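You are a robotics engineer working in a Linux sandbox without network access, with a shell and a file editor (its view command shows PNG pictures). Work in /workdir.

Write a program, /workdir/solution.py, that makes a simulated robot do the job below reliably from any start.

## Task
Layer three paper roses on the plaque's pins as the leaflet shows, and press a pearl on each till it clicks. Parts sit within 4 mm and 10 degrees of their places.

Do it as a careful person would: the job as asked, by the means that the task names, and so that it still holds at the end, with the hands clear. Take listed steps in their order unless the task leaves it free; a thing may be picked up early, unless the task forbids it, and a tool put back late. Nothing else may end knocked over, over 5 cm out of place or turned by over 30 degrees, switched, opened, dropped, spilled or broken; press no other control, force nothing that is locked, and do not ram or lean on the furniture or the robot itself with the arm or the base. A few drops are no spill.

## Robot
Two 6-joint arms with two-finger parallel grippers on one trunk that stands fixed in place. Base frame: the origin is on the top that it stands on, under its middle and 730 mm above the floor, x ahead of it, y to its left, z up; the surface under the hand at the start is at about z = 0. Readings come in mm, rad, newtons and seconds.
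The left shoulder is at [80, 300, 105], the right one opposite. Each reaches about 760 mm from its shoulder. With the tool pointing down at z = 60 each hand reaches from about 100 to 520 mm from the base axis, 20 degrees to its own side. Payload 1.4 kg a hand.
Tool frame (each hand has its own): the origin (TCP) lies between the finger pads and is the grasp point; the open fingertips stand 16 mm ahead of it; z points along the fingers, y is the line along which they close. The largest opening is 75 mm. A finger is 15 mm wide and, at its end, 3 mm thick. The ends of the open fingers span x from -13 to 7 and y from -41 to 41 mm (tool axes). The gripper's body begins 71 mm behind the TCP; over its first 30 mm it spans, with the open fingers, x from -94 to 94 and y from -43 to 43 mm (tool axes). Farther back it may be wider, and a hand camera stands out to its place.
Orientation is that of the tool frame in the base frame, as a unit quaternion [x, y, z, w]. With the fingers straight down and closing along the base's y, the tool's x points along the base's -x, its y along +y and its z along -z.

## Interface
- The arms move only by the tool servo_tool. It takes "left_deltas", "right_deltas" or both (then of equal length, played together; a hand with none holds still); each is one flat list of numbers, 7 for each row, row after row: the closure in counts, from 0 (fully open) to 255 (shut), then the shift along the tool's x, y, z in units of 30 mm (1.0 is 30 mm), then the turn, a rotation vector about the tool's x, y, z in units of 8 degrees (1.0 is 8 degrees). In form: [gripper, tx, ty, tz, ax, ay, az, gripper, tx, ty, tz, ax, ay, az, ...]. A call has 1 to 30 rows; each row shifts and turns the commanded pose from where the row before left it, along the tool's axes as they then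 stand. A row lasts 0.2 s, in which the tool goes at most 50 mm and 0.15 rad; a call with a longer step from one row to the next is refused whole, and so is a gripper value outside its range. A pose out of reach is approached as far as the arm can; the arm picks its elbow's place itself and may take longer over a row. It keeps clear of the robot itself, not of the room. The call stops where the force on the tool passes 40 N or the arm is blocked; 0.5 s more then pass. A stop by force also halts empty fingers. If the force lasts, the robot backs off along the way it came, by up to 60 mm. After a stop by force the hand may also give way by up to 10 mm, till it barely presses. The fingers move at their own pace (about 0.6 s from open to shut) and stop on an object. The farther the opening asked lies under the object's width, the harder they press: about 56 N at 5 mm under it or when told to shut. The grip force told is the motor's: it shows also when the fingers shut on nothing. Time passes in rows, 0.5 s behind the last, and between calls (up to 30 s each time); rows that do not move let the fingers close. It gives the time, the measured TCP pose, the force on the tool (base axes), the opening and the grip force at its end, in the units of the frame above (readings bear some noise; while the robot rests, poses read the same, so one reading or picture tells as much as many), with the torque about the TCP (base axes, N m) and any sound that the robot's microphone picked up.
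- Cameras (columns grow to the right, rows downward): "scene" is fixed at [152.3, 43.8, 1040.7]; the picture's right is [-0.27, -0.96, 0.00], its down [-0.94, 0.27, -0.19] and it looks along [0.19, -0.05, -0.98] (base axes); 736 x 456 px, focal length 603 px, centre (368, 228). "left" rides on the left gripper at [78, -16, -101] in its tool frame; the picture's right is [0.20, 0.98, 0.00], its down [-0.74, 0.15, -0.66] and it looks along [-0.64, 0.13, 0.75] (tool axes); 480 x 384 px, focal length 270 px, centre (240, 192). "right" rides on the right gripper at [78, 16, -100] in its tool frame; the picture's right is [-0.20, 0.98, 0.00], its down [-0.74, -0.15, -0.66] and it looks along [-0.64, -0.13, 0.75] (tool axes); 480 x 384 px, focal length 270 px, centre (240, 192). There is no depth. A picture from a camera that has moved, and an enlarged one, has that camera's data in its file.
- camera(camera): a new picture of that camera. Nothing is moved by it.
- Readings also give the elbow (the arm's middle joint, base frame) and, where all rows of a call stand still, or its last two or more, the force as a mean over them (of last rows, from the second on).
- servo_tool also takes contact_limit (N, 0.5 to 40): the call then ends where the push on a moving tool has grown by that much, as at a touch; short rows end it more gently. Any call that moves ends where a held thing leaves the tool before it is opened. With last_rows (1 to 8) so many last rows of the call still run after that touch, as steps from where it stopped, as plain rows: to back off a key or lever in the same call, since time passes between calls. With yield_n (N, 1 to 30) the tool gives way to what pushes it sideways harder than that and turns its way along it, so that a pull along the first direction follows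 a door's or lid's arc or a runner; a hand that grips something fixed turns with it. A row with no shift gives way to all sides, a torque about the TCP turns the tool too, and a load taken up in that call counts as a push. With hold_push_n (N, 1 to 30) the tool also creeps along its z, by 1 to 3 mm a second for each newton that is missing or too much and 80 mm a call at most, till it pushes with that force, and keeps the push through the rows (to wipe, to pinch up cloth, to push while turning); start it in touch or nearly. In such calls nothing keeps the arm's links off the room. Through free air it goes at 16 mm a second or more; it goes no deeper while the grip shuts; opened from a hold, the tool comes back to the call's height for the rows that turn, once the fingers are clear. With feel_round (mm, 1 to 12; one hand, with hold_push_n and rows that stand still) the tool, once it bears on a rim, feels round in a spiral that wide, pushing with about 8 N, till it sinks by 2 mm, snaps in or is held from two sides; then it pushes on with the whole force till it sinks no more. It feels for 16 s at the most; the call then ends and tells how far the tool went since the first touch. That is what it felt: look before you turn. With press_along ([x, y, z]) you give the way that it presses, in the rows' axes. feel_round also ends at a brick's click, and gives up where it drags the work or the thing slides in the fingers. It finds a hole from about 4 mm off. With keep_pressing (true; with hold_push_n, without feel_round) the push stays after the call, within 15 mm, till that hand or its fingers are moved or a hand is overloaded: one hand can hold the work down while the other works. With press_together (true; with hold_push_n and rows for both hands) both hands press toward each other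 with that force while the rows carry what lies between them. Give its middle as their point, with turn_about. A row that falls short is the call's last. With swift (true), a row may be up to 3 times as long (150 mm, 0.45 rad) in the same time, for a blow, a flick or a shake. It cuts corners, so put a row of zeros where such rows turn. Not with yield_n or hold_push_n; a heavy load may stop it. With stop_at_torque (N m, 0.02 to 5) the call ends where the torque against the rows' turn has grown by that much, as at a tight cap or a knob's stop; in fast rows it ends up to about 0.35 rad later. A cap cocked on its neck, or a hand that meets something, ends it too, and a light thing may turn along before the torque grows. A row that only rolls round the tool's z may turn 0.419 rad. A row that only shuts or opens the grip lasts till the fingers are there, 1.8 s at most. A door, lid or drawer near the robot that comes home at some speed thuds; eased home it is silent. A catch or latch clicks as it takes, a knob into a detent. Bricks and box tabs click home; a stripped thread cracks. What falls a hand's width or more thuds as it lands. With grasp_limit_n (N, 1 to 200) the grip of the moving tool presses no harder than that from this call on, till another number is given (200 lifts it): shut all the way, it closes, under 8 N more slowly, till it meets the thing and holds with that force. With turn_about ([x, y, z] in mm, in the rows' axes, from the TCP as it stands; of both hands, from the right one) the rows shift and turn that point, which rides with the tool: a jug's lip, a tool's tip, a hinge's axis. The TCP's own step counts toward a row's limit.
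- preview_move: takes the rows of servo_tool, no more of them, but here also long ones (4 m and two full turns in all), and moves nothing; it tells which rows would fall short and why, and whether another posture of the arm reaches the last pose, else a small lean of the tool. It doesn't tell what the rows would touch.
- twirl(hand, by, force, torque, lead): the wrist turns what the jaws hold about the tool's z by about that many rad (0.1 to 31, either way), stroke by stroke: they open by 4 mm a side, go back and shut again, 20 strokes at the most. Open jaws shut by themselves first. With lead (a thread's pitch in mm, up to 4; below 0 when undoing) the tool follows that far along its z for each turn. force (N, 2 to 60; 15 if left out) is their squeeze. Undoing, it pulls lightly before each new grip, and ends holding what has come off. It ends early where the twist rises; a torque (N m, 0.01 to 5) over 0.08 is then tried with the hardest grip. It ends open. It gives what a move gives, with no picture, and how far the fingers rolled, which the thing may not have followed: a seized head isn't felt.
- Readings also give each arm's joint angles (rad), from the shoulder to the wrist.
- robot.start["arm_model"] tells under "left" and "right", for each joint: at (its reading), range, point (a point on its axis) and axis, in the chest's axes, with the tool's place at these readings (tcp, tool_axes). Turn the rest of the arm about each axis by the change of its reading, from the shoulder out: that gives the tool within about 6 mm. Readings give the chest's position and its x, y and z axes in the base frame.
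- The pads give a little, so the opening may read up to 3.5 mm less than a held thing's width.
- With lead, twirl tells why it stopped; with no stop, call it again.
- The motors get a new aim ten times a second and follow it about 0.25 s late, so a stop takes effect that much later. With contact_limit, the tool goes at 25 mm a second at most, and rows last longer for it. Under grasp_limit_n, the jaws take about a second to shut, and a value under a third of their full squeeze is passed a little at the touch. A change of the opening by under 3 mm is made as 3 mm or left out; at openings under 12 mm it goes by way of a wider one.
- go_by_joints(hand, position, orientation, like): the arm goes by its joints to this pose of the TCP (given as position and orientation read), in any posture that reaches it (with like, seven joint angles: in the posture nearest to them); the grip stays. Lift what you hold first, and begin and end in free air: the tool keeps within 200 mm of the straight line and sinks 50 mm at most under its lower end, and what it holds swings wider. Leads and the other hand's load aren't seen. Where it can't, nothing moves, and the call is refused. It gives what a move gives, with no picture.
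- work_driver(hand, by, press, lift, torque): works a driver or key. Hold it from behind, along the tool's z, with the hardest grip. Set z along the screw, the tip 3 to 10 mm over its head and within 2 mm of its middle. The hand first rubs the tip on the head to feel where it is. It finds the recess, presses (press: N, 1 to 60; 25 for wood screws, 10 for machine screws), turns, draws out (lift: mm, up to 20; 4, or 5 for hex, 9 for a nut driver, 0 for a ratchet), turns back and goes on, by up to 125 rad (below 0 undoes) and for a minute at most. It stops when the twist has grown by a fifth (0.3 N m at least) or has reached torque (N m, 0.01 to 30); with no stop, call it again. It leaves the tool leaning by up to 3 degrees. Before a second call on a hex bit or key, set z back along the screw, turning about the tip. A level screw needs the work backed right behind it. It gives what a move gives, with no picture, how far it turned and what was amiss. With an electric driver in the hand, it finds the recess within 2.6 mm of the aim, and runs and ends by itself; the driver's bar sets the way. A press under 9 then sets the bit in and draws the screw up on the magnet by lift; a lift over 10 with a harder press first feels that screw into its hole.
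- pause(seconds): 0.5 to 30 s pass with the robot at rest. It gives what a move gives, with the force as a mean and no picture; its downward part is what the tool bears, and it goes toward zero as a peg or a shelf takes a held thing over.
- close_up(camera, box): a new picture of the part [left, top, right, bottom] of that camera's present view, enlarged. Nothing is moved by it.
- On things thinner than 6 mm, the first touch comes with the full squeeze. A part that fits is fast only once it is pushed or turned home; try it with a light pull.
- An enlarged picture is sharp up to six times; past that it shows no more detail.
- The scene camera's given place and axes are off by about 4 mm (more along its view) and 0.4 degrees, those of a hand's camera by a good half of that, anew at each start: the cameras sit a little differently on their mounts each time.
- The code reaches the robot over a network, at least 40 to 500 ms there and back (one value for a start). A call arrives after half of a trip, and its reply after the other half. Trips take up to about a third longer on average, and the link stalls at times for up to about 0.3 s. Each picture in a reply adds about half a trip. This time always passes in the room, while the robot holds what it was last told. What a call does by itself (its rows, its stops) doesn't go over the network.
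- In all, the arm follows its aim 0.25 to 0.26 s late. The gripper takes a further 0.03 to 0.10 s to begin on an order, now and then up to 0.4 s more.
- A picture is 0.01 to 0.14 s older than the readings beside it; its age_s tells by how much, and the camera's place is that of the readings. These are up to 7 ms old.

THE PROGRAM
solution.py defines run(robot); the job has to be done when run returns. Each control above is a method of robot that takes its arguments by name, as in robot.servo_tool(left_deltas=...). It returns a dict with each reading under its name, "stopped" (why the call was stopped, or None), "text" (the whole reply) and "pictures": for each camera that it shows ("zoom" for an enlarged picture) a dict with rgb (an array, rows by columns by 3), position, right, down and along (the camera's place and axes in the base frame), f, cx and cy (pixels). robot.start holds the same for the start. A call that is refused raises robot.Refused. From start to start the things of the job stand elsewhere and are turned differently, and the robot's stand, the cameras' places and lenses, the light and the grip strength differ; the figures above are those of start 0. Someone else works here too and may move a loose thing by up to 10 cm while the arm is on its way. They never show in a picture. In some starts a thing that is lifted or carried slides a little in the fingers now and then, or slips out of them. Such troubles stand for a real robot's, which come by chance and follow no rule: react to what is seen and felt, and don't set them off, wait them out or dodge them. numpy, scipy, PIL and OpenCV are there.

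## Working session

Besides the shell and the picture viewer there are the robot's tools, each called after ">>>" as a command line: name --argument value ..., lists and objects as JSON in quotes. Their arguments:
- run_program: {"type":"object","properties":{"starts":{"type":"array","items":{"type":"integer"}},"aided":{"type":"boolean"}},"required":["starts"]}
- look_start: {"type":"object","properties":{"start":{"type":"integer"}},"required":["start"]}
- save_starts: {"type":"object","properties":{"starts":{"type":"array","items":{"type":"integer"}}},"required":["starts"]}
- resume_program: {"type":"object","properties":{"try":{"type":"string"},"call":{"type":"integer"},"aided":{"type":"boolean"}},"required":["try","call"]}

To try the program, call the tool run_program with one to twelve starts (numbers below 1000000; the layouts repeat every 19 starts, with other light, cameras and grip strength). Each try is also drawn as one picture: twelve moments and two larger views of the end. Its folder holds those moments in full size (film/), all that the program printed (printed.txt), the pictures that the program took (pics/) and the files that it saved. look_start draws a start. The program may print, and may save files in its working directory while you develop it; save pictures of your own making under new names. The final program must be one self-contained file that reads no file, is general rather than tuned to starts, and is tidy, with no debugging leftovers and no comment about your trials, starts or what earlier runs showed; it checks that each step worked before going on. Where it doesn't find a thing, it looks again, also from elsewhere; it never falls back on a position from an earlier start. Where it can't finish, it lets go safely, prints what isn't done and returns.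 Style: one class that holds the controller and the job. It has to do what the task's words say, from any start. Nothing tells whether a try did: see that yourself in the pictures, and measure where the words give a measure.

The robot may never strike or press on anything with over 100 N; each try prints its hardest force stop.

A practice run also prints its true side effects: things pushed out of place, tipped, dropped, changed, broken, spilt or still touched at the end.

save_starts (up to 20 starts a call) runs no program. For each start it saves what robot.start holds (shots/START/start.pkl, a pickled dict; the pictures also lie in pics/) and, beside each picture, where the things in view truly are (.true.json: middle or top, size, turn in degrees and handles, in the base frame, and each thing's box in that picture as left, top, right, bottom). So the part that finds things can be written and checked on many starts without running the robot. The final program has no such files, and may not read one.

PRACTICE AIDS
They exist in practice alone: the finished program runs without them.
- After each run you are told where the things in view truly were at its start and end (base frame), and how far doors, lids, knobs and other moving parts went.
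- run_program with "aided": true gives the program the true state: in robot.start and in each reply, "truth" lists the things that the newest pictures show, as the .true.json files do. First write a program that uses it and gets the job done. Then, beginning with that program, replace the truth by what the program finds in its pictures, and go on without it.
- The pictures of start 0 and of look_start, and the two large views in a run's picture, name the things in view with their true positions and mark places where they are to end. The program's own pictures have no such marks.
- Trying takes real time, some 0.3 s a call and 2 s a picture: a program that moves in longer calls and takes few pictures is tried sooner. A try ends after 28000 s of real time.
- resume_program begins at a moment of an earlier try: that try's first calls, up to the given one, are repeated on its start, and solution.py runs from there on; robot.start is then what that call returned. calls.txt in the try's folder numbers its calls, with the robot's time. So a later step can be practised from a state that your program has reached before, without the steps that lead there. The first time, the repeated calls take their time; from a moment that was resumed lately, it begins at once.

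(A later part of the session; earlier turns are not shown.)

```bash
cd /workdir; ls runs/003_start2 runs/003_start2/*/; cat runs/003_start2/calls.txt; python3 -c "
from PIL import Image
import glob
fs=sorted(glob.glob('runs/003_start2/pics/*zoom*.png'))
for f in fs: print(f, Image.open(f).size)
"
```

```text
runs/003_start2:
calls.txt
film
film.png
pics
printed.txt
solution.py

runs/003_start2/film/:
00_0s.png
01_0s.png
02_0s.png
03_5s.png
04_5s.png
05_5s.png
06_5s.png
07_5s.png
08_5s.png
09_5s.png
10_5s.png
11_5s.png

runs/003_start2/pics/:
000_left.json
000_left.png
000_right.json
000_right.png
000_scene.json
000_scene.png
001_zoom.json
001_zoom.png
002_zoom.json
002_zoom.png
003_zoom.json
003_zoom.png
004_zoom.json
004_zoom.png
005_zoom.json
005_zoom.png
006_zoom.json
006_zoom.png
007_zoom.json
007_zoom.png
008_zoom.json
008_zoom.png
009_zoom.json
009_zoom.png
1 0.2 s close_up
2 0.6 s close_up
3 1.1 s close_up
4 1.5 s close_up
5 2.0 s close_up
6 2.4 s close_up
7 2.9 s close_up
8 3.3 s close_up
9 3.7 s close_up
10 5.1 s servo_tool
runs/003_start2/pics/001_zoom.png (736, 456)
runs/003_start2/pics/002_zoom.png (736, 456)
runs/003_start2/pics/003_zoom.png (736, 456)
runs/003_start2/pics/004_zoom.png (736, 456)
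runs/003_start2/pics/005_zoom.png (736, 456)
runs/003_start2/pics/006_zoom.png (736, 456)
runs/003_start2/pics/007_zoom.png (480, 384)
runs/003_start2/pics/008_zoom.png (480, 384)
runs/003_start2/pics/009_zoom.png (480, 384)
```

View /workdir/runs/003_start2/film.png

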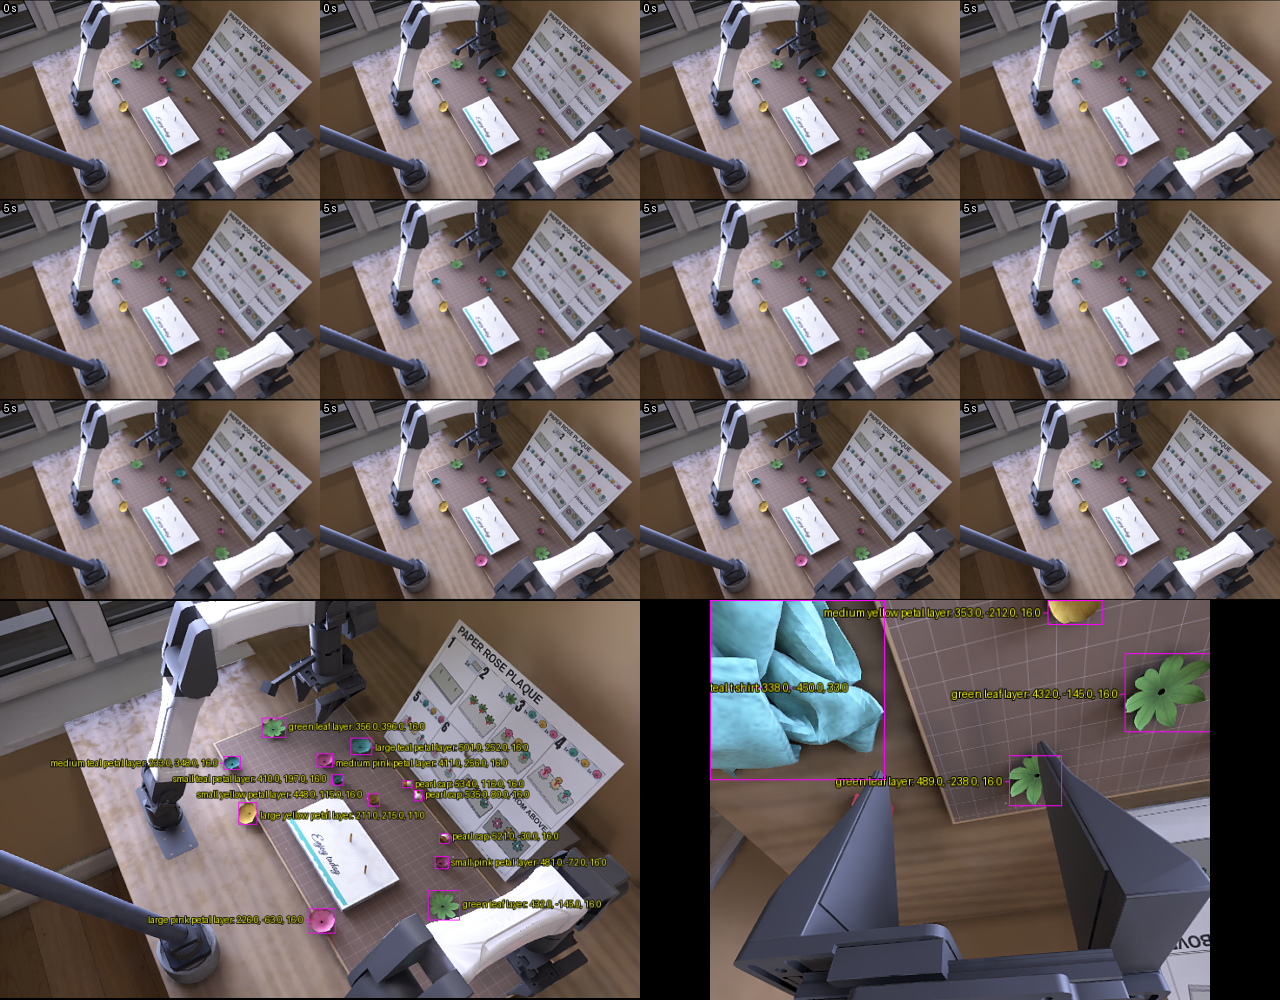

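```bash
cd /workdir; cat > mont.py <<'EOF'
import sys
from PIL import Image, ImageDraw
def mont(files,out,cols=3,w=None):
    ims=[Image.open(f).convert('RGB') for f in files]
    if w: ims=[i.resize((w,int(i.size[1]*w/i.size[0])),Image.LANCZOS) for i in ims]
    W=max(i.size[0] for i in ims);H=max(i.size[1] for i in ims)
    rows=(len(ims)+cols-1)//cols
    M=Image.new('RGB',(W*cols,H*rows))
    for k,(i,f) in enumerate(zip(ims,files)):
        ImageDraw.Draw(i).text((3,3),f.split('/')[-1][:-4],fill=(255,255,0))
        M.paste(i,(W*(k%cols),H*(k//cols)))
    M.save(out)
if __name__=='__main__':
    mont(sys.argv[4:],sys.argv[1],int(sys.argv[2]),int(sys.argv[3]) or None)
EOF
python3 mont.py tmp/a.png 2 0 runs/003_start2/pics/00[2-5]_zoom.png; python3 mont.py tmp/b.png 2 0 runs/003_start2/pics/00[6-9]_zoom.png
```

```text
(no output)
```

View /workdir/tmp/a.png

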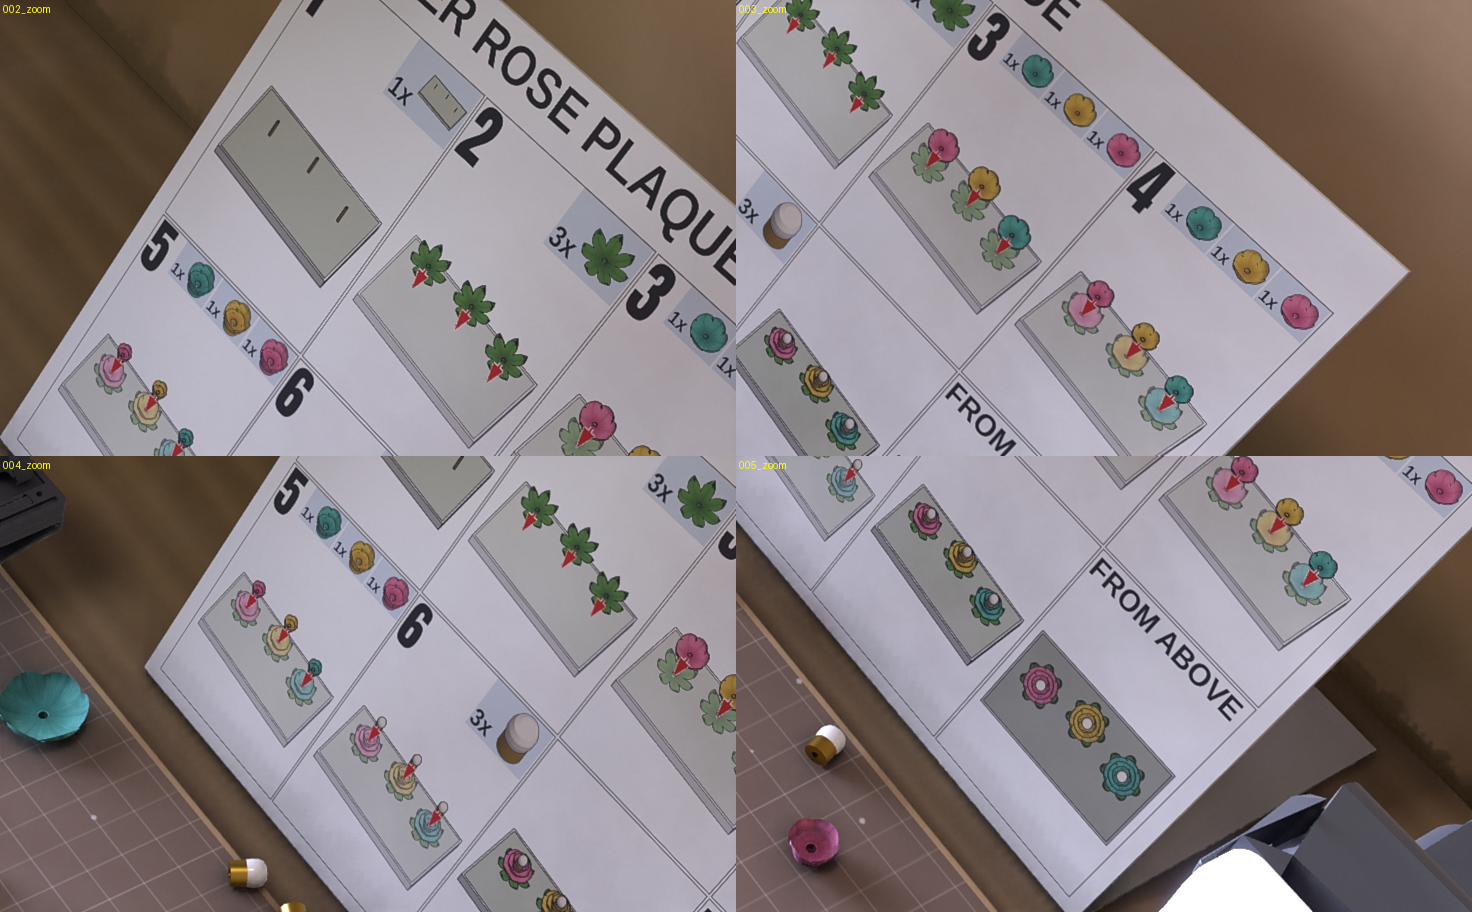

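View /workdir/tmp/b.png

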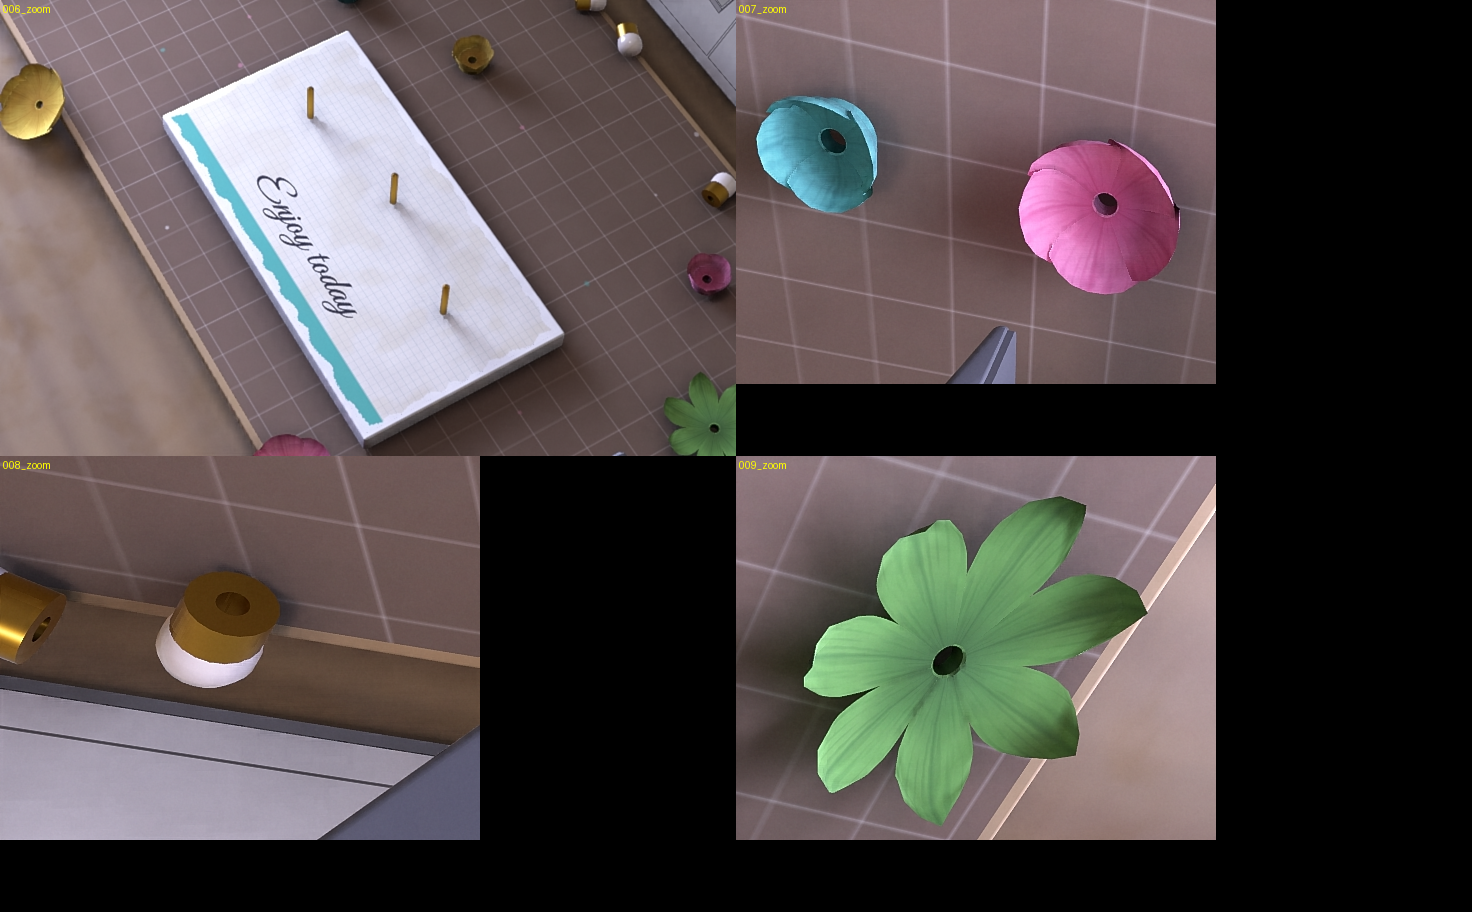

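```bash
cd /workdir; cat > solution.py <<'EOF'
import numpy as np, pickle, os, time
from scipy.spatial.transform import Rotation as Rot
LOG=[]
def run(robot):
    print(os.getcwd(), os.path.exists('/workdir/mont.py'))
    def call(name,**k):
        t=time.time()
        r=getattr(robot,name)(**k)
        LOG.append((name,k,r)); 
        return r
    def pr(r,h='left'):
        print(r['clock'],r[h+'_position'],np.round(Rot.from_quat(r[h+'_orientation']).as_euler('xyz',degrees=True),2),r[h+'_joint angles'],r[h+'_contact_force'],r['stopped'])
    LOG.append(('start',{},robot.start))
    pr(robot.start)
    for ax in range(3):
        for sg in (1,-1):
            for i in range(8):
                row=[0,0,0,0,0,0,0]; row[1+ax]=sg*1/30
                r=call('servo_tool',left_deltas=row); pr(r)
            print()
    r=call('pause',seconds=2);pr(r)
    r=call('servo_tool',left_deltas=[0,0,0,0,0,0,0]*3);pr(r)
    print(r['text'])
    r=call('preview_move',left_deltas=[0,-5,0,0,0,0,0]);print(r['text'])
    pickle.dump(LOG,open('log.pkl','wb'))
EOF
```

```text
(no output)
```

>>> run_program --starts '[0]'

```text
start 0: the program ran to its end; ended at 43 s after 51 calls; force stops 0; side effects: none; picture: runs/004_start0/film.png
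truly, at the start (base frame, mm): green leaf layer middle [537.0, 308.0, 16.0], turned 82.0 degrees; green leaf layer middle [245.0, -120.0, 16.0], turned -76.0 degrees; green leaf layer middle [509.0, -179.0, 16.0], turned 47.0 degrees; large pink petal layer middle [297.0, -294.0, 16.0], turned -161.0 degrees; large yellow petal layer middle [202.0, 199.0, 8.0], turned -14.0 degrees; large teal petal layer middle [348.0, 222.0, 16.0], turned -129.0 degrees; medium pink petal layer middle [532.0, 214.0, 16.0], turned -20.0 degrees; medium yellow petal layer middle [213.0, 92.0, 12.0], turned -54.0 degrees; medium teal petal layer middle [358.0, 305.0, 16.0], turned 12.0 degrees; small pink petal layer middle [497.0, -79.0, 16.0], turned -170.0 degrees; small yellow petal layer middle [443.0, 249.0, 16.0], turned 72.0 degrees; small teal petal layer middle [393.0, -162.0, 16.0], turned 145.0 degrees; pearl cap middle [449.0, 158.0, 16.0], turned -16.0 degrees; pearl cap middle [347.0, -123.0, 16.0], turned 122.0 degrees; pearl cap middle [423.0, 104.0, 16.0], turned 19.0 degrees; teal t-shirt middle [338.0, -450.0, 33.0], its own corners (two of the hem, then the upper outer ends) [[259.0, -397.0, 2.0], [434.0, -377.0, 5.0], [405.0, -445.0, 1.0], [316.0, -453.0, 1.0]], the middle of its top edge [402.0, -467.0, 2.0], 18% lying open
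truly, at the end (base frame, mm): green leaf layer middle [537.0, 308.0, 16.0], turned 82.0 degrees; green leaf layer middle [245.0, -120.0, 16.0], turned -76.0 degrees; green leaf layer middle [509.0, -179.0, 16.0], turned 47.0 degrees; large pink petal layer middle [297.0, -294.0, 16.0], turned -161.0 degrees; large yellow petal layer middle [202.0, 199.0, 8.0], turned -14.0 degrees; large teal petal layer middle [348.0, 222.0, 16.0], turned -129.0 degrees; medium pink petal layer middle [532.0, 214.0, 16.0], turned -20.0 degrees; medium yellow petal layer middle [213.0, 92.0, 12.0], turned -54.0 degrees; medium teal petal layer middle [358.0, 305.0, 16.0], turned 12.0 degrees; small pink petal layer middle [497.0, -79.0, 16.0], turned -170.0 degrees; small yellow petal layer middle [443.0, 249.0, 16.0], turned 72.0 degrees; small teal petal layer middle [393.0, -162.0, 16.0], turned 145.0 degrees; pearl cap middle [449.0, 158.0, 16.0], turned -16.0 degrees; pearl cap middle [347.0, -123.0, 16.0], turned 122.0 degrees; pearl cap middle [423.0, 104.0, 16.0], turned 19.0 degrees; teal t-shirt middle [338.0, -450.0, 33.0], its own corners (two of the hem, then the upper outer ends) [[259.0, -397.0, 2.0], [434.0, -377.0, 5.0], [405.0, -445.0, 1.0], [316.0, -453.0, 1.0]], the middle of its top edge [402.0, -467.0, 2.0], 18% lying open
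.353, 1.361, 1.559, 0.014] [2.5, 0.5, 1.8] None
32.7 [397.9, 295.3, 109.3] [-179.31   -0.35 -179.54] [0.005, 0.435, 0.0, 1.36, 1.354, 1.559, 0.014] [3.1, 0.6, 1.6] None

33.6 [398.1, 295.3, 109.2] [-179.31   -0.35 -179.54] [0.005, 0.435, 0.0, 1.36, 1.354, 1.559, 0.014] [1.4, 0.6, 1.0] None
34.4 [398.0, 295.2, 109.2] [-179.31   -0.35 -179.54] [0.005, 0.435, 0.0, 1.36, 1.354, 1.559, 0.014] [0.7, 0.8, 1.3] None
35.2 [397.8, 295.2, 109.3] [-179.31   -0.35 -179.54] [0.005, 0.435, 0.0, 1.36, 1.354, 1.559, 0.014] [-1.2, 1.1, -1.2] None
36.1 [397.7, 295.2, 109.3] [-179.31   -0.35 -179.54] [0.005, 0.435, 0.0, 1.358, 1.356, 1.559, 0.014] [-4.0, 1.1, -2.2] None
36.9 [397.8, 295.2, 109.3] [-179.31   -0.35 -179.54] [0.005, 0.435, 0.0, 1.358, 1.356, 1.559, 0.014] [-4.2, 1.4, -1.2] None
37.7 [397.7, 295.2, 109.4] [-179.31   -0.35 -179.54] [0.005, 0.435, 0.0, 1.358, 1.356, 1.559, 0.014] [-3.4, 1.0, -2.1] None
38.5 [397.5, 295.2, 109.5] [-179.31   -0.35 -179.54] [0.005, 0.435, 0.0, 1.358, 1.356, 1.559, 0.014] [-4.6, 0.1, -3.6] None
39.3 [396.1, 295.4, 109.5] [-179.32   -0.69 -179.55] [0.007, 0.435, 0.0, 1.358, 1.361, 1.559, 0.014] [-6.6, 1.0, -3.5] None

42.0 [396.1, 295.2, 109.7] [-179.32   -0.69 -179.55] [0.007, 0.435, 0.0, 1.356, 1.363, 1.559, 0.014] [-4.6, 0.8, -2.4] None
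43.2 [396.2, 295.2, 109.8] [-179.32   -0.69 -179.55] [0.007, 0.435, 0.0, 1.356, 1.363, 1.559, 0.014] [-4.9, 1.0, -2.2] None
clock: 43.2
left_position: [396.2, 295.2, 109.8]
left_orientation: [-0.004, 1.0, -0.006, -0.006]
left_contact_force: [-4.9, 1.0, -2.2]
left_mean force: [-4.95, 0.53, -2.86]
left_moment: [0.02, -0.05, -0.05]
left_opening: 75.1
left_grip_force: 0.1
left_joint angles: [0.007, 0.435, 0.0, 1.356, 1.363, 1.559, 0.014]
left_elbow: [191.1, 299.0, 345.0]
right_position: [398.6, -293.4, 121.5]
right_orientation: [0.003, 1.0, 0.006, -0.008]
right_contact_force: [-0.9, -0.1, -1.1]
right_mean force: [-0.18, -0.15, -0.15]
right_moment: [0.03, -0.03, 0.03]
right_opening: 75.1
right_grip_force: 0.0
right_joint angles: [0.01, 0.45, 0.0, 1.288, 1.419, 1.559, 0.016]
right_elbow: [195.0, -297.9, 343.2]
left joints allow a turn about the tool's z of: [2.094, -2.094]
chest position: [-0.1, 0.0, 105.0]
chest axes: [[1.0, 0.0, 0.0], [0.0, 1.0, 0.0], [0.0, 0.0, 1.0]]
left hand would fall short: row 1 (row 1: joint 4 at its end (1 is at the shoulder); short by 92.0 mm and 0.0 rad; no clear posture reaches the last pose from here; it does with the tool turned by [0.0, -0.262, 0.0] rad about the base axes)
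```

```bash
cd /workdir; ls runs runs/*start0; cat runs/*start0/printed.txt
```

```text
runs:
002_start3
003_start2
004_start0

runs/004_start0:
calls.txt
film
film.png
log.pkl
pics
printed.txt
solution.py
/workdir/runs/004_start0 True
0.0 [397.7, 294.0, 113.1] [-179.31   -0.58 -179.55] [0.009, 0.438, 0.0, 1.337, 1.375, 1.559, 0.019] [-0.2, -0.6, 0.1] None
0.8 [397.7, 293.7, 113.1] [-179.31   -0.58 -179.55] [0.01, 0.438, 0.0, 1.339, 1.375, 1.559, 0.019] [1.6, -0.3, 1.3] None
1.6 [397.6, 293.3, 113.0] [-179.31   -0.58 -179.55] [0.01, 0.438, 0.0, 1.339, 1.375, 1.559, 0.019] [3.4, 0.3, 2.3] None
2.4 [396.9, 293.3, 112.3] [-179.32   -0.8  -179.55] [0.01, 0.438, 0.0, 1.342, 1.375, 1.559, 0.019] [6.2, 0.1, 2.5] None
3.2 [395.7, 293.2, 111.7] [-179.32   -1.03 -179.55] [0.01, 0.438, 0.0, 1.347, 1.375, 1.559, 0.019] [7.8, -1.0, 2.7] None
4.1 [394.4, 293.3, 110.3] [-179.32   -1.26 -179.55] [0.01, 0.436, 0.0, 1.353, 1.375, 1.559, 0.019] [9.3, 0.8, 1.3] None
4.9 [394.1, 293.3, 110.1] [-179.32   -1.38 -179.55] [0.01, 0.436, 0.0, 1.354, 1.375, 1.559, 0.019] [8.3, 0.0, 2.8] None
5.7 [392.4, 293.8, 108.7] [-179.32   -1.84 -179.44] [0.01, 0.436, 0.0, 1.361, 1.375, 1.559, 0.019] [9.7, -0.5, 2.5] None
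6.5 [391.5, 293.7, 108.3] [-179.32   -1.95 -179.55] [0.01, 0.435, 0.0, 1.367, 1.374, 1.559, 0.019] [9.6, 0.0, 2.5] None

7.3 [390.4, 293.9, 108.3] [-179.32   -1.95 -179.55] [0.009, 0.433, 0.0, 1.37, 1.374, 1.559, 0.019] [6.2, 0.1, 1.1] None
8.1 [390.4, 293.9, 108.3] [-179.32   -1.95 -179.55] [0.009, 0.433, 0.0, 1.37, 1.374, 1.559, 0.019] [4.0, -0.3, -0.8] None
9.0 [390.4, 293.8, 108.3] [-179.32   -1.95 -179.55] [0.01, 0.433, 0.0, 1.37, 1.375, 1.559, 0.019] [0.5, -0.2, -0.9] None
9.8 [390.5, 293.6, 108.4] [-179.32   -1.95 -179.55] [0.01, 0.433, 0.0, 1.37, 1.375, 1.559, 0.019] [-1.0, 0.5, -3.1] None
10.6 [390.6, 293.4, 108.4] [-179.32   -1.95 -179.55] [0.01, 0.433, 0.0, 1.37, 1.375, 1.559, 0.019] [-2.6, -0.1, -2.1] None
11.4 [390.7, 293.8, 108.4] [-179.32   -1.95 -179.55] [0.01, 0.433, 0.0, 1.368, 1.375, 1.559, 0.019] [-4.7, -0.9, -2.8] None
12.3 [392.0, 293.7, 109.8] [-179.32   -1.72 -179.55] [0.01, 0.433, 0.0, 1.361, 1.375, 1.559, 0.019] [-5.9, 0.2, -3.7] None
13.1 [393.0, 294.0, 110.7] [-179.32   -1.38 -179.55] [0.009, 0.433, 0.0, 1.358, 1.375, 1.559, 0.019] [-5.9, -0.1, -3.9] None

13.9 [393.1, 294.1, 110.8] [-179.32   -1.38 -179.44] [0.009, 0.433, 0.0, 1.356, 1.375, 1.559, 0.019] [-6.7, 0.4, -3.4] None
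14.7 [393.9, 294.6, 111.3] [-179.32   -1.26 -179.43] [0.007, 0.433, 0.0, 1.354, 1.375, 1.559, 0.019] [-7.1, -0.1, -3.6] None
15.5 [393.9, 294.8, 111.4] [-179.32   -1.26 -179.43] [0.007, 0.433, 0.0, 1.354, 1.375, 1.559, 0.017] [-7.1, -1.7, -3.8] None
16.4 [394.2, 295.1, 111.4] [-179.32   -1.15 -179.32] [0.007, 0.433, 0.0, 1.354, 1.375, 1.559, 0.017] [-5.3, -1.2, -3.2] None
17.2 [394.0, 296.2, 111.4] [-179.32   -1.15 -179.09] [0.003, 0.433, 0.0, 1.353, 1.375, 1.559, 0.017] [-6.4, -1.1, -3.4] None
18.0 [394.1, 296.4, 111.4] [-179.32   -1.15 -179.09] [0.002, 0.433, 0.0, 1.353, 1.375, 1.559, 0.017] [-4.4, -1.6, -3.0] None
18.8 [394.3, 297.7, 111.2] [-179.32   -1.15 -178.98] [-0.002, 0.433, 0.0, 1.353, 1.375, 1.559, 0.016] [-3.6, -0.4, -2.0] None
19.6 [394.4, 298.9, 111.6] [-179.32   -1.15 -178.98] [-0.005, 0.433, 0.0, 1.353, 1.375, 1.559, 0.012] [-5.1, -1.0, -3.3] None

20.5 [394.5, 298.9, 111.6] [-179.32   -1.15 -178.98] [-0.005, 0.435, 0.0, 1.353, 1.375, 1.559, 0.012] [-5.2, 0.4, -2.1] None
21.3 [394.6, 298.7, 111.6] [-179.32   -1.15 -178.98] [-0.003, 0.435, 0.0, 1.353, 1.375, 1.559, 0.012] [-4.7, -0.5, -1.5] None
22.1 [394.6, 298.2, 111.5] [-179.32   -1.15 -179.09] [-0.002, 0.435, 0.0, 1.351, 1.375, 1.559, 0.014] [-5.3, 1.0, -3.1] None
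22.9 [394.7, 297.9, 111.5] [-179.32   -1.15 -179.09] [-0.002, 0.435, 0.0, 1.351, 1.375, 1.559, 0.014] [-6.8, 0.1, -3.3] None
23.7 [394.7, 297.4, 111.7] [-179.32   -1.15 -179.2 ] [0.0, 0.435, 0.0, 1.351, 1.375, 1.559, 0.014] [-6.2, -0.1, -3.2] None
24.6 [394.7, 297.1, 111.7] [-179.32   -1.15 -179.32] [0.0, 0.435, 0.0, 1.351, 1.375, 1.559, 0.014] [-3.8, -0.1, -1.1] None
25.4 [394.8, 297.0, 111.7] [-179.32   -1.15 -179.32] [0.002, 0.435, 0.0, 1.351, 1.375, 1.559, 0.014] [-5.5, 0.9, -2.9] None
26.2 [394.9, 296.3, 111.8] [-179.32   -1.03 -179.43] [0.003, 0.435, 0.0, 1.351, 1.375, 1.559, 0.014] [-5.6, 1.2, -3.2] None

27.0 [395.2, 295.8, 111.9] [-179.32   -1.03 -179.43] [0.005, 0.435, 0.0, 1.351, 1.374, 1.559, 0.014] [-2.2, 0.8, -0.3] None
27.8 [395.2, 295.8, 111.8] [-179.32   -1.03 -179.43] [0.005, 0.435, 0.0, 1.351, 1.374, 1.559, 0.014] [-1.2, 0.0, 0.2] None
28.6 [395.3, 295.8, 111.8] [-179.32   -1.03 -179.55] [0.005, 0.435, 0.0, 1.351, 1.374, 1.559, 0.014] [0.2, 2.3, 1.3] None
29.4 [396.0, 295.4, 111.5] [-179.32   -0.8  -179.55] [0.005, 0.435, 0.0, 1.351, 1.37, 1.559, 0.014] [1.3, 0.7, 1.7] None
30.3 [397.0, 295.5, 111.1] [-179.31   -0.46 -179.54] [0.005, 0.435, 0.0, 1.351, 1.367, 1.559, 0.014] [2.6, 0.3, 2.0] None
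31.1 [397.8, 295.3, 110.8] [-179.31   -0.35 -179.54] [0.005, 0.435, 0.0, 1.353, 1.361, 1.559, 0.014] [4.7, 0.9, 2.6] None
31.9 [397.8, 295.2, 110.7] [-179.31   -0.35 -179.54] [0.005, 0.435, 0.0, 1.353, 1.361, 1.559, 0.014] [2.5, 0.5, 1.8] None
32.7 [397.9, 295.3, 109.3] [-179.31   -0.35 -179.54] [0.005, 0.435, 0.0, 1.36, 1.354, 1.559, 0.014] [3.1, 0.6, 1.6] None

33.6 [398.1, 295.3, 109.2] [-179.31   -0.35 -179.54] [0.005, 0.435, 0.0, 1.36, 1.354, 1.559, 0.014] [1.4, 0.6, 1.0] None
34.4 [398.0, 295.2, 109.2] [-179.31   -0.35 -179.54] [0.005, 0.435, 0.0, 1.36, 1.354, 1.559, 0.014] [0.7, 0.8, 1.3] None
35.2 [397.8, 295.2, 109.3] [-179.31   -0.35 -179.54] [0.005, 0.435, 0.0, 1.36, 1.354, 1.559, 0.014] [-1.2, 1.1, -1.2] None
36.1 [397.7, 295.2, 109.3] [-179.31   -0.35 -179.54] [0.005, 0.435, 0.0, 1.358, 1.356, 1.559, 0.014] [-4.0, 1.1, -2.2] None
36.9 [397.8, 295.2, 109.3] [-179.31   -0.35 -179.54] [0.005, 0.435, 0.0, 1.358, 1.356, 1.559, 0.014] [-4.2, 1.4, -1.2] None
37.7 [397.7, 295.2, 109.4] [-179.31   -0.35 -179.54] [0.005, 0.435, 0.0, 1.358, 1.356, 1.559, 0.014] [-3.4, 1.0, -2.1] None
38.5 [397.5, 295.2, 109.5] [-179.31   -0.35 -179.54] [0.005, 0.435, 0.0, 1.358, 1.356, 1.559, 0.014] [-4.6, 0.1, -3.6] None
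39.3 [396.1, 295.4, 109.5] [-179.32   -0.69 -179.55] [0.007, 0.435, 0.0, 1.358, 1.361, 1.559, 0.014] [-6.6, 1.0, -3.5] None

42.0 [396.1, 295.2, 109.7] [-179.32   -0.69 -179.55] [0.007, 0.435, 0.0, 1.356, 1.363, 1.559, 0.014] [-4.6, 0.8, -2.4] None
43.2 [396.2, 295.2, 109.8] [-179.32   -0.69 -179.55] [0.007, 0.435, 0.0, 1.356, 1.363, 1.559, 0.014] [-4.9, 1.0, -2.2] None
clock: 43.2
left_position: [396.2, 295.2, 109.8]
left_orientation: [-0.004, 1.0, -0.006, -0.006]
left_contact_force: [-4.9, 1.0, -2.2]
left_mean force: [-4.95, 0.53, -2.86]
left_moment: [0.02, -0.05, -0.05]
left_opening: 75.1
left_grip_force: 0.1
left_joint angles: [0.007, 0.435, 0.0, 1.356, 1.363, 1.559, 0.014]
left_elbow: [191.1, 299.0, 345.0]
right_position: [398.6, -293.4, 121.5]
right_orientation: [0.003, 1.0, 0.006, -0.008]
right_contact_force: [-0.9, -0.1, -1.1]
right_mean force: [-0.18, -0.15, -0.15]
right_moment: [0.03, -0.03, 0.03]
right_opening: 75.1
right_grip_force: 0.0
right_joint angles: [0.01, 0.45, 0.0, 1.288, 1.419, 1.559, 0.016]
right_elbow: [195.0, -297.9, 343.2]
left joints allow a turn about the tool's z of: [2.094, -2.094]
chest position: [-0.1, 0.0, 105.0]
chest axes: [[1.0, 0.0, 0.0], [0.0, 1.0, 0.0], [0.0, 0.0, 1.0]]
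left hand would fall short: row 1 (row 1: joint 4 at its end (1 is at the shoulder); short by 92.0 mm and 0.0 rad; no clear posture reaches the last pose from here; it does with the tool turned by [0.0, -0.262, 0.0] rad about the base axes)
```

```bash
cd /workdir; cat > kin.py <<'EOF'
import numpy as np
from scipy.spatial.transform import Rotation as Rot
def T(R,p):
    M=np.eye(4);M[:3,:3]=R;M[:3,3]=p;return M
def rv(v): return Rot.from_rotvec(v).as_matrix()
def pose(r,h): return T(Rot.from_quat(r[h+'_orientation']).as_matrix(),r[h+'_position'])
def joints(r,h): return np.delete(np.array(r[h+'_joint angles']),2)
class Arm:
    def __init__(s,start,h):
        m=start['arm_model'][h]; keep=[0,1,3,4,5,6]
        c=np.array(start['chest position']); 
        s.at=np.array(m['at'])[keep]; s.rng=np.array(m['range'])[keep]
        s.pt=np.array(m['point'])[keep]+np.array([0,0,c[2]]); s.ax=np.array(m['axis'])[keep]; s.ax/=np.linalg.norm(s.ax,axis=1)[:,None]
        U,_,V=np.linalg.svd(np.array(m['tool_axes']).T)
        s.T0=T(U@V,np.array(m['tcp'])+[0,0,c[2]])
    def fk(s,q,jac=False):
        M=np.eye(4); P=[];A=[]
        for a,p,d in zip(s.ax,s.pt,q-s.at):
            P.append(M[:3,:3]@p+M[:3,3]);A.append(M[:3,:3]@a)
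            R=rv(a*d); M=M@T(R,p-R@p)
        M=M@s.T0
        if not jac: return M
        P=np.array(P);A=np.array(A)
        return M,np.vstack([np.cross(A,M[:3,3]-P).T,A.T]),P
    def ik(s,M,q):
        q=q.copy()
        for i in range(30):
            F,J,_=s.fk(q,True)
            e=np.r_[M[:3,3]-F[:3,3],Rot.from_matrix(M[:3,:3]@F[:3,:3].T).as_rotvec()]
            d=np.linalg.solve(J,e); q+=d/max(1,abs(d).max()/.3)
            if abs(d).max()<1e-6: break
        return q
EOF
python3 -c "
from kin import *
import pickle
np.set_printoptions(precision=4,suppress=True,linewidth=200)
L=pickle.load(open('runs/004_start0/log.pkl','rb'))
st=L[0][2]; A=Arm(st,'left'); C=pose(st,'left')
print(A.T0, C)
for n,k,r in L[1:]:
    if n!='servo_tool': continue
    for row in np.reshape(k['left_deltas'],(-1,7)): C=C@T(rv(row[4:]*np.radians(8)),row[1:4]*30)
    q=joints(r,'left'); qc=A.ik(C,q); qm=A.ik(pose(r,'left'),q)
    print(np.round((qc-q)*1000,1), np.round((qm-q)*1000,1), np.round(A.fk(q)[:3,3]-pose(r,'left')[:3,3],2), np.round(r['pictures'].get('left',{}).get('position',0),2))
"

```

```text
[[ -0.9999  -0.0097  -0.0106 397.7   ]
 [ -0.0096   0.9999  -0.0124 294.    ]
 [  0.0107  -0.0123  -0.9999 113.    ]
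 [  0.       0.       0.       1.    ]] [[ -0.9999  -0.0081  -0.01   397.7   ]
 [ -0.0079   0.9999  -0.012  294.    ]
 [  0.01    -0.012   -0.9999 113.1   ]
 [  0.       0.       0.       1.    ]]
[-0.4 -4.3  5.3 -1.4 -0.4 -1.4] [ 0.4 -0.  -0.8  0.4 -0.4 -0.7] [-0.09  0.17 -0.2 ] 0
[-0.3 -8.5 11.3 -3.2 -0.4 -1.4] [ 1.4 -0.4  0.2 -0.2 -0.4  0.4] [ 0.01  0.57 -0.1 ] 0
[ -0.3 -12.7  14.3  -5.   -0.4  -1.3] [ 1.4  0.5 -0.7  0.8 -0.5  0.4] [ 0.02  0.58 -0.02] 0
[ -0.2 -16.9  15.3  -6.8  -0.4  -1.3] [ 1.7 -0.6 -1.   1.1 -0.6  0.6] [ 0.06  0.69 -0.44] 0
[ -0.2 -19.1  15.2  -8.5  -0.4  -1.2] [ 1.5 -0.2  1.7 -1.9 -0.6  0.3] [-0.05  0.6   0.37] 0
[ -0.1 -23.3  20.1 -10.2  -0.4  -1.2] [ 1.4  0.5  0.8 -0.8 -0.6  0.3] [0.01 0.6  0.37] 0
[ -0.1 -27.5  19.  -11.9  -0.4  -1.1] [-0.1  1.3 -0.1  0.4 -0.7  0.7] [0.07 0.12 0.36] 0
[ -0.  -30.6  18.9 -12.6  -0.4  -1.1] [ 0.4  0.5 -1.5  0.6 -0.8 -0.8] [-0.21  0.23 -0.19] 0
[  0.9 -24.5  10.  -10.9  -0.4  -1.1] [ 0.9 -2.1  2.1 -1.4 -0.7 -1.3] [ 0.18  0.37 -0.16] 0
[  0.9 -20.3   4.1  -9.2  -0.4  -1.2] [ 0.9 -2.1  2.1 -1.4 -0.7 -1.3] [ 0.18  0.37 -0.16] 0
[ -0.2 -16.1  -1.8  -8.5  -0.4  -1.2] [ 0.2 -2.1  2.1 -2.4 -0.7 -1. ] [-0.06  0.14 -0.11] 0
[ -0.2 -11.9  -7.7  -6.8  -0.4  -1.3] [ 0.7 -1.7  1.1 -1.8 -0.8 -0.5] [-0.16  0.34 -0.21] 0
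[ -0.3  -7.7 -13.7  -5.   -0.4  -1.3] [ 1.2 -1.3  0.5 -1.7 -0.8  0. ] [-0.26  0.54 -0.21] 0
[ -0.3  -3.5 -17.7  -3.2  -0.4  -1.4] [ 0.2 -0.9  1.9 -1.5 -0.7 -1. ] [0.11 0.14 0.19] 0
[ -0.4   0.7 -16.7  -1.4  -0.4  -1.4] [ 0.4  0.7  0.3  1.6 -0.7 -0.7] [0.46 0.22 0.19] 0
[  0.6   5.  -19.8   0.4  -0.4  -1.4] [ 0.6 -1.1  1.1 -0.4 -0.6 -1.5] [ 0.17  0.25 -0.1 ] 0
[ -2.    4.9 -17.7   0.4  -0.4  -4.1] [ 0.1 -0.7  2.1  0.2 -0.6  0. ] [0.53 0.14 0.21] 0
[ -2.6   4.9 -15.6   0.4  -0.4  -6.7] [ 0.8  0.7 -0.3  1.2 -0.5 -1.3] [0.21 0.31 0.11] 0
[ -5.2   4.8 -15.5   0.3  -0.3  -7.3] [ 0.3  0.7 -0.7  1.6 -0.5  0.2] [0.21 0.19 0.01] 0
[ -7.8   4.8 -15.4   0.3  -0.3  -9.9] [-0.7 -0.   0.  -0.4 -0.5  1.2] [-0.09 -0.11  0.01] 0
[ -6.4   4.8 -14.3   0.3  -0.3 -12.5] [-0.1 -0.9  2.3 -0.8 -0.5  1.8] [0.36 0.13 0.21] 0
[ -8.1   4.8 -14.3   0.3  -0.3 -15.1] [ 0.4 -0.5  1.7 -0.6 -0.5  1.3] [0.27 0.26 0.21] 0
[ -6.7   4.8 -14.2   0.2  -0.2 -16.7] [ 0.7  0.3  1.3 -1.  -0.4  0.6] [0.08 0.35 0.41] 0
[ -6.3   4.8 -14.2   0.2  -0.2 -15.3] [ 0.6  0.8 -1.   0.9 -0.4  1.5] [-0.02  0.32  0.01] 0
[ -3.7   2.8 -14.2   0.2  -0.2 -12.7] [ 0.6 -0.8 -1.6  1.  -0.4  1.5] [-0.11  0.32 -0.62] 0
[ -3.1   2.8 -14.3   0.3  -0.3 -10.1] [-0.9 -0.4 -2.2  1.2 -0.4  2. ] [-0.21 -0.14 -0.62] 0
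[ -1.4   2.8 -12.3   0.3  -0.3  -9.5] [-0.3 -0.4  0.2  0.8 -0.4 -0.4] [ 0.25 -0.07 -0.11] 0
[  1.2   2.8 -12.4   0.3  -0.3  -6.9] [ 0.5  0.  -0.4  1.  -0.4  0.3] [ 0.15  0.23 -0.11] 0
[  1.8   2.8 -12.5   0.3  -0.3  -4.3] [ 0.   0.1 -1.2  1.8 -0.4 -0.1] [ 0.15  0.06 -0.31] 0
[  4.4   2.9 -12.6   0.4  -0.4  -1.7] [ 1.   0.1 -1.2  1.8 -0.4 -1.1] [ 0.15  0.36 -0.31] 0
[  5.    2.9 -12.7   0.4  -0.4   0.9] [-0.7  0.5 -1.8  2.  -0.4 -0.8] [ 0.04 -0.2  -0.31] 0
[  6.6   3.  -12.8   0.4  -0.4   3.6] [ 0.4 -1.  -0.4  0.1 -0.4 -0.7] [-0.06  0.16 -0.41] 0
[ 4.6  2.8 -8.6 -2.6 -0.4  3.6] [-0.3  0.2 -2.6  2.  -0.4  0.6] [-0.13 -0.01 -0.56] 0
[ 4.7  2.6 -4.4 -6.6 -0.4  3.6] [-0.3  0.2 -2.2  1.6 -0.4  0.6] [-0.13 -0.01 -0.46] 0
[  4.7   2.5  -0.2 -10.7  -0.4   3.6] [-0.1  0.7 -2.8  1.8 -0.4 -1.2] [-0.23 -0.01 -0.46] 0
[  4.7   2.3   3.9 -10.7  -0.4   3.7] [ 1.  -0.4 -0.8  0.9 -0.4 -0.1] [ 0.03  0.38 -0.35] 0
[  4.8   2.2   8.1 -11.7  -0.4   3.7] [ 0.7 -2.3  2.3 -3.4 -0.3 -0.3] [-0.25  0.28 -0.09] 0
[ 4.8  2.1 10.2 -9.7 -0.4  3.7] [ 1.2 -1.  -0.7  0.3 -0.3  0.2] [-0.08  0.48 -0.48] 0
[  4.8   2.1  14.2 -13.7  -0.4   3.8] [ 1.5 -1.  -0.3 -0.1 -0.3  0.5] [-0.08  0.58 -0.38] 0
[  4.9   2.   11.3 -10.7  -0.4   3.8] [ 1.2 -0.7 -2.2  1.5 -0.3  0.2] [-0.15  0.48 -0.74] 0
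[ 4.8  2.1  7.2 -6.7 -0.4  3.8] [ 1.2  0.1 -3.   1.5 -0.3  0.2] [-0.35  0.48 -0.64] 0
[ 4.8  2.1  3.2 -2.7 -0.4  3.7] [ 1.5 -0.3 -2.4  1.3 -0.3  0.5] [-0.25  0.58 -0.64] 0
[ 4.8  2.2 -0.9  1.3 -0.4  3.7] [ 1.5 -1.1 -1.6  1.3 -0.3  0.5] [-0.05  0.58 -0.74] 0
[ 4.7  2.3 -3.1  3.3 -0.4  3.7] [ 1.5 -1.5  1.  -0.8 -0.3  0.5] [ 0.05  0.58 -0.24] 0
[ 4.7  2.5 -7.2  7.3 -0.4  3.6] [ 1.5 -1.1  0.4 -0.7 -0.3  0.5] [-0.05  0.58 -0.24] 0
[  4.7   2.6 -11.4  11.4  -0.4   3.6] [ 1.5 -1.5  0.6 -0.4 -0.3  0.5] [ 0.05  0.58 -0.34] 0
[  4.6   2.8 -15.6  15.4  -0.4   3.6] [ 1.5 -2.4  1.4 -0.4 -0.3  0.5] [ 0.25  0.58 -0.44] 0
[  2.6   3.  -19.8  14.4  -0.4   3.6] [-1.  -2.2  2.3 -0.4 -0.4 -0.1] [ 0.44 -0.29 -0.21] 0
[  2.6   3.  -17.8  12.4  -0.4   3.6] [-0.5 -1.8  2.5 -1.1 -0.4  0.4] [ 0.33 -0.09 -0.  ] 0
```

```bash
cd /workdir; cat > t1.py <<'EOF'
import pickle, numpy as np, cv2
from PIL import Image
def rect(p,z=9,s=1.5,x0=620,y0=520,H=520,W=1040):
    X,Y=np.meshgrid(np.arange(int(H*s)),np.arange(int(W*s)),indexing='ij')
    P=np.stack([x0-X/s,y0-Y/s,np.full(X.shape,z)],-1)-p['position']
    d=P@p['along']; u=P@p['right']/d*p['f']+p['cx']; v=P@p['down']/d*p['f']+p['cy']
    return cv2.remap(p['rgb'],(u-.5).astype('f4'),(v-.5).astype('f4'),cv2.INTER_CUBIC)
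a=[rect(pickle.load(open(f'shots/{i}/start.pkl','rb'))['pictures']['scene']) for i in (14,10)]
Image.fromarray(np.vstack(a)).save('tmp/a.png')
EOF
python3 t1.py
```

```text
(no output)
```

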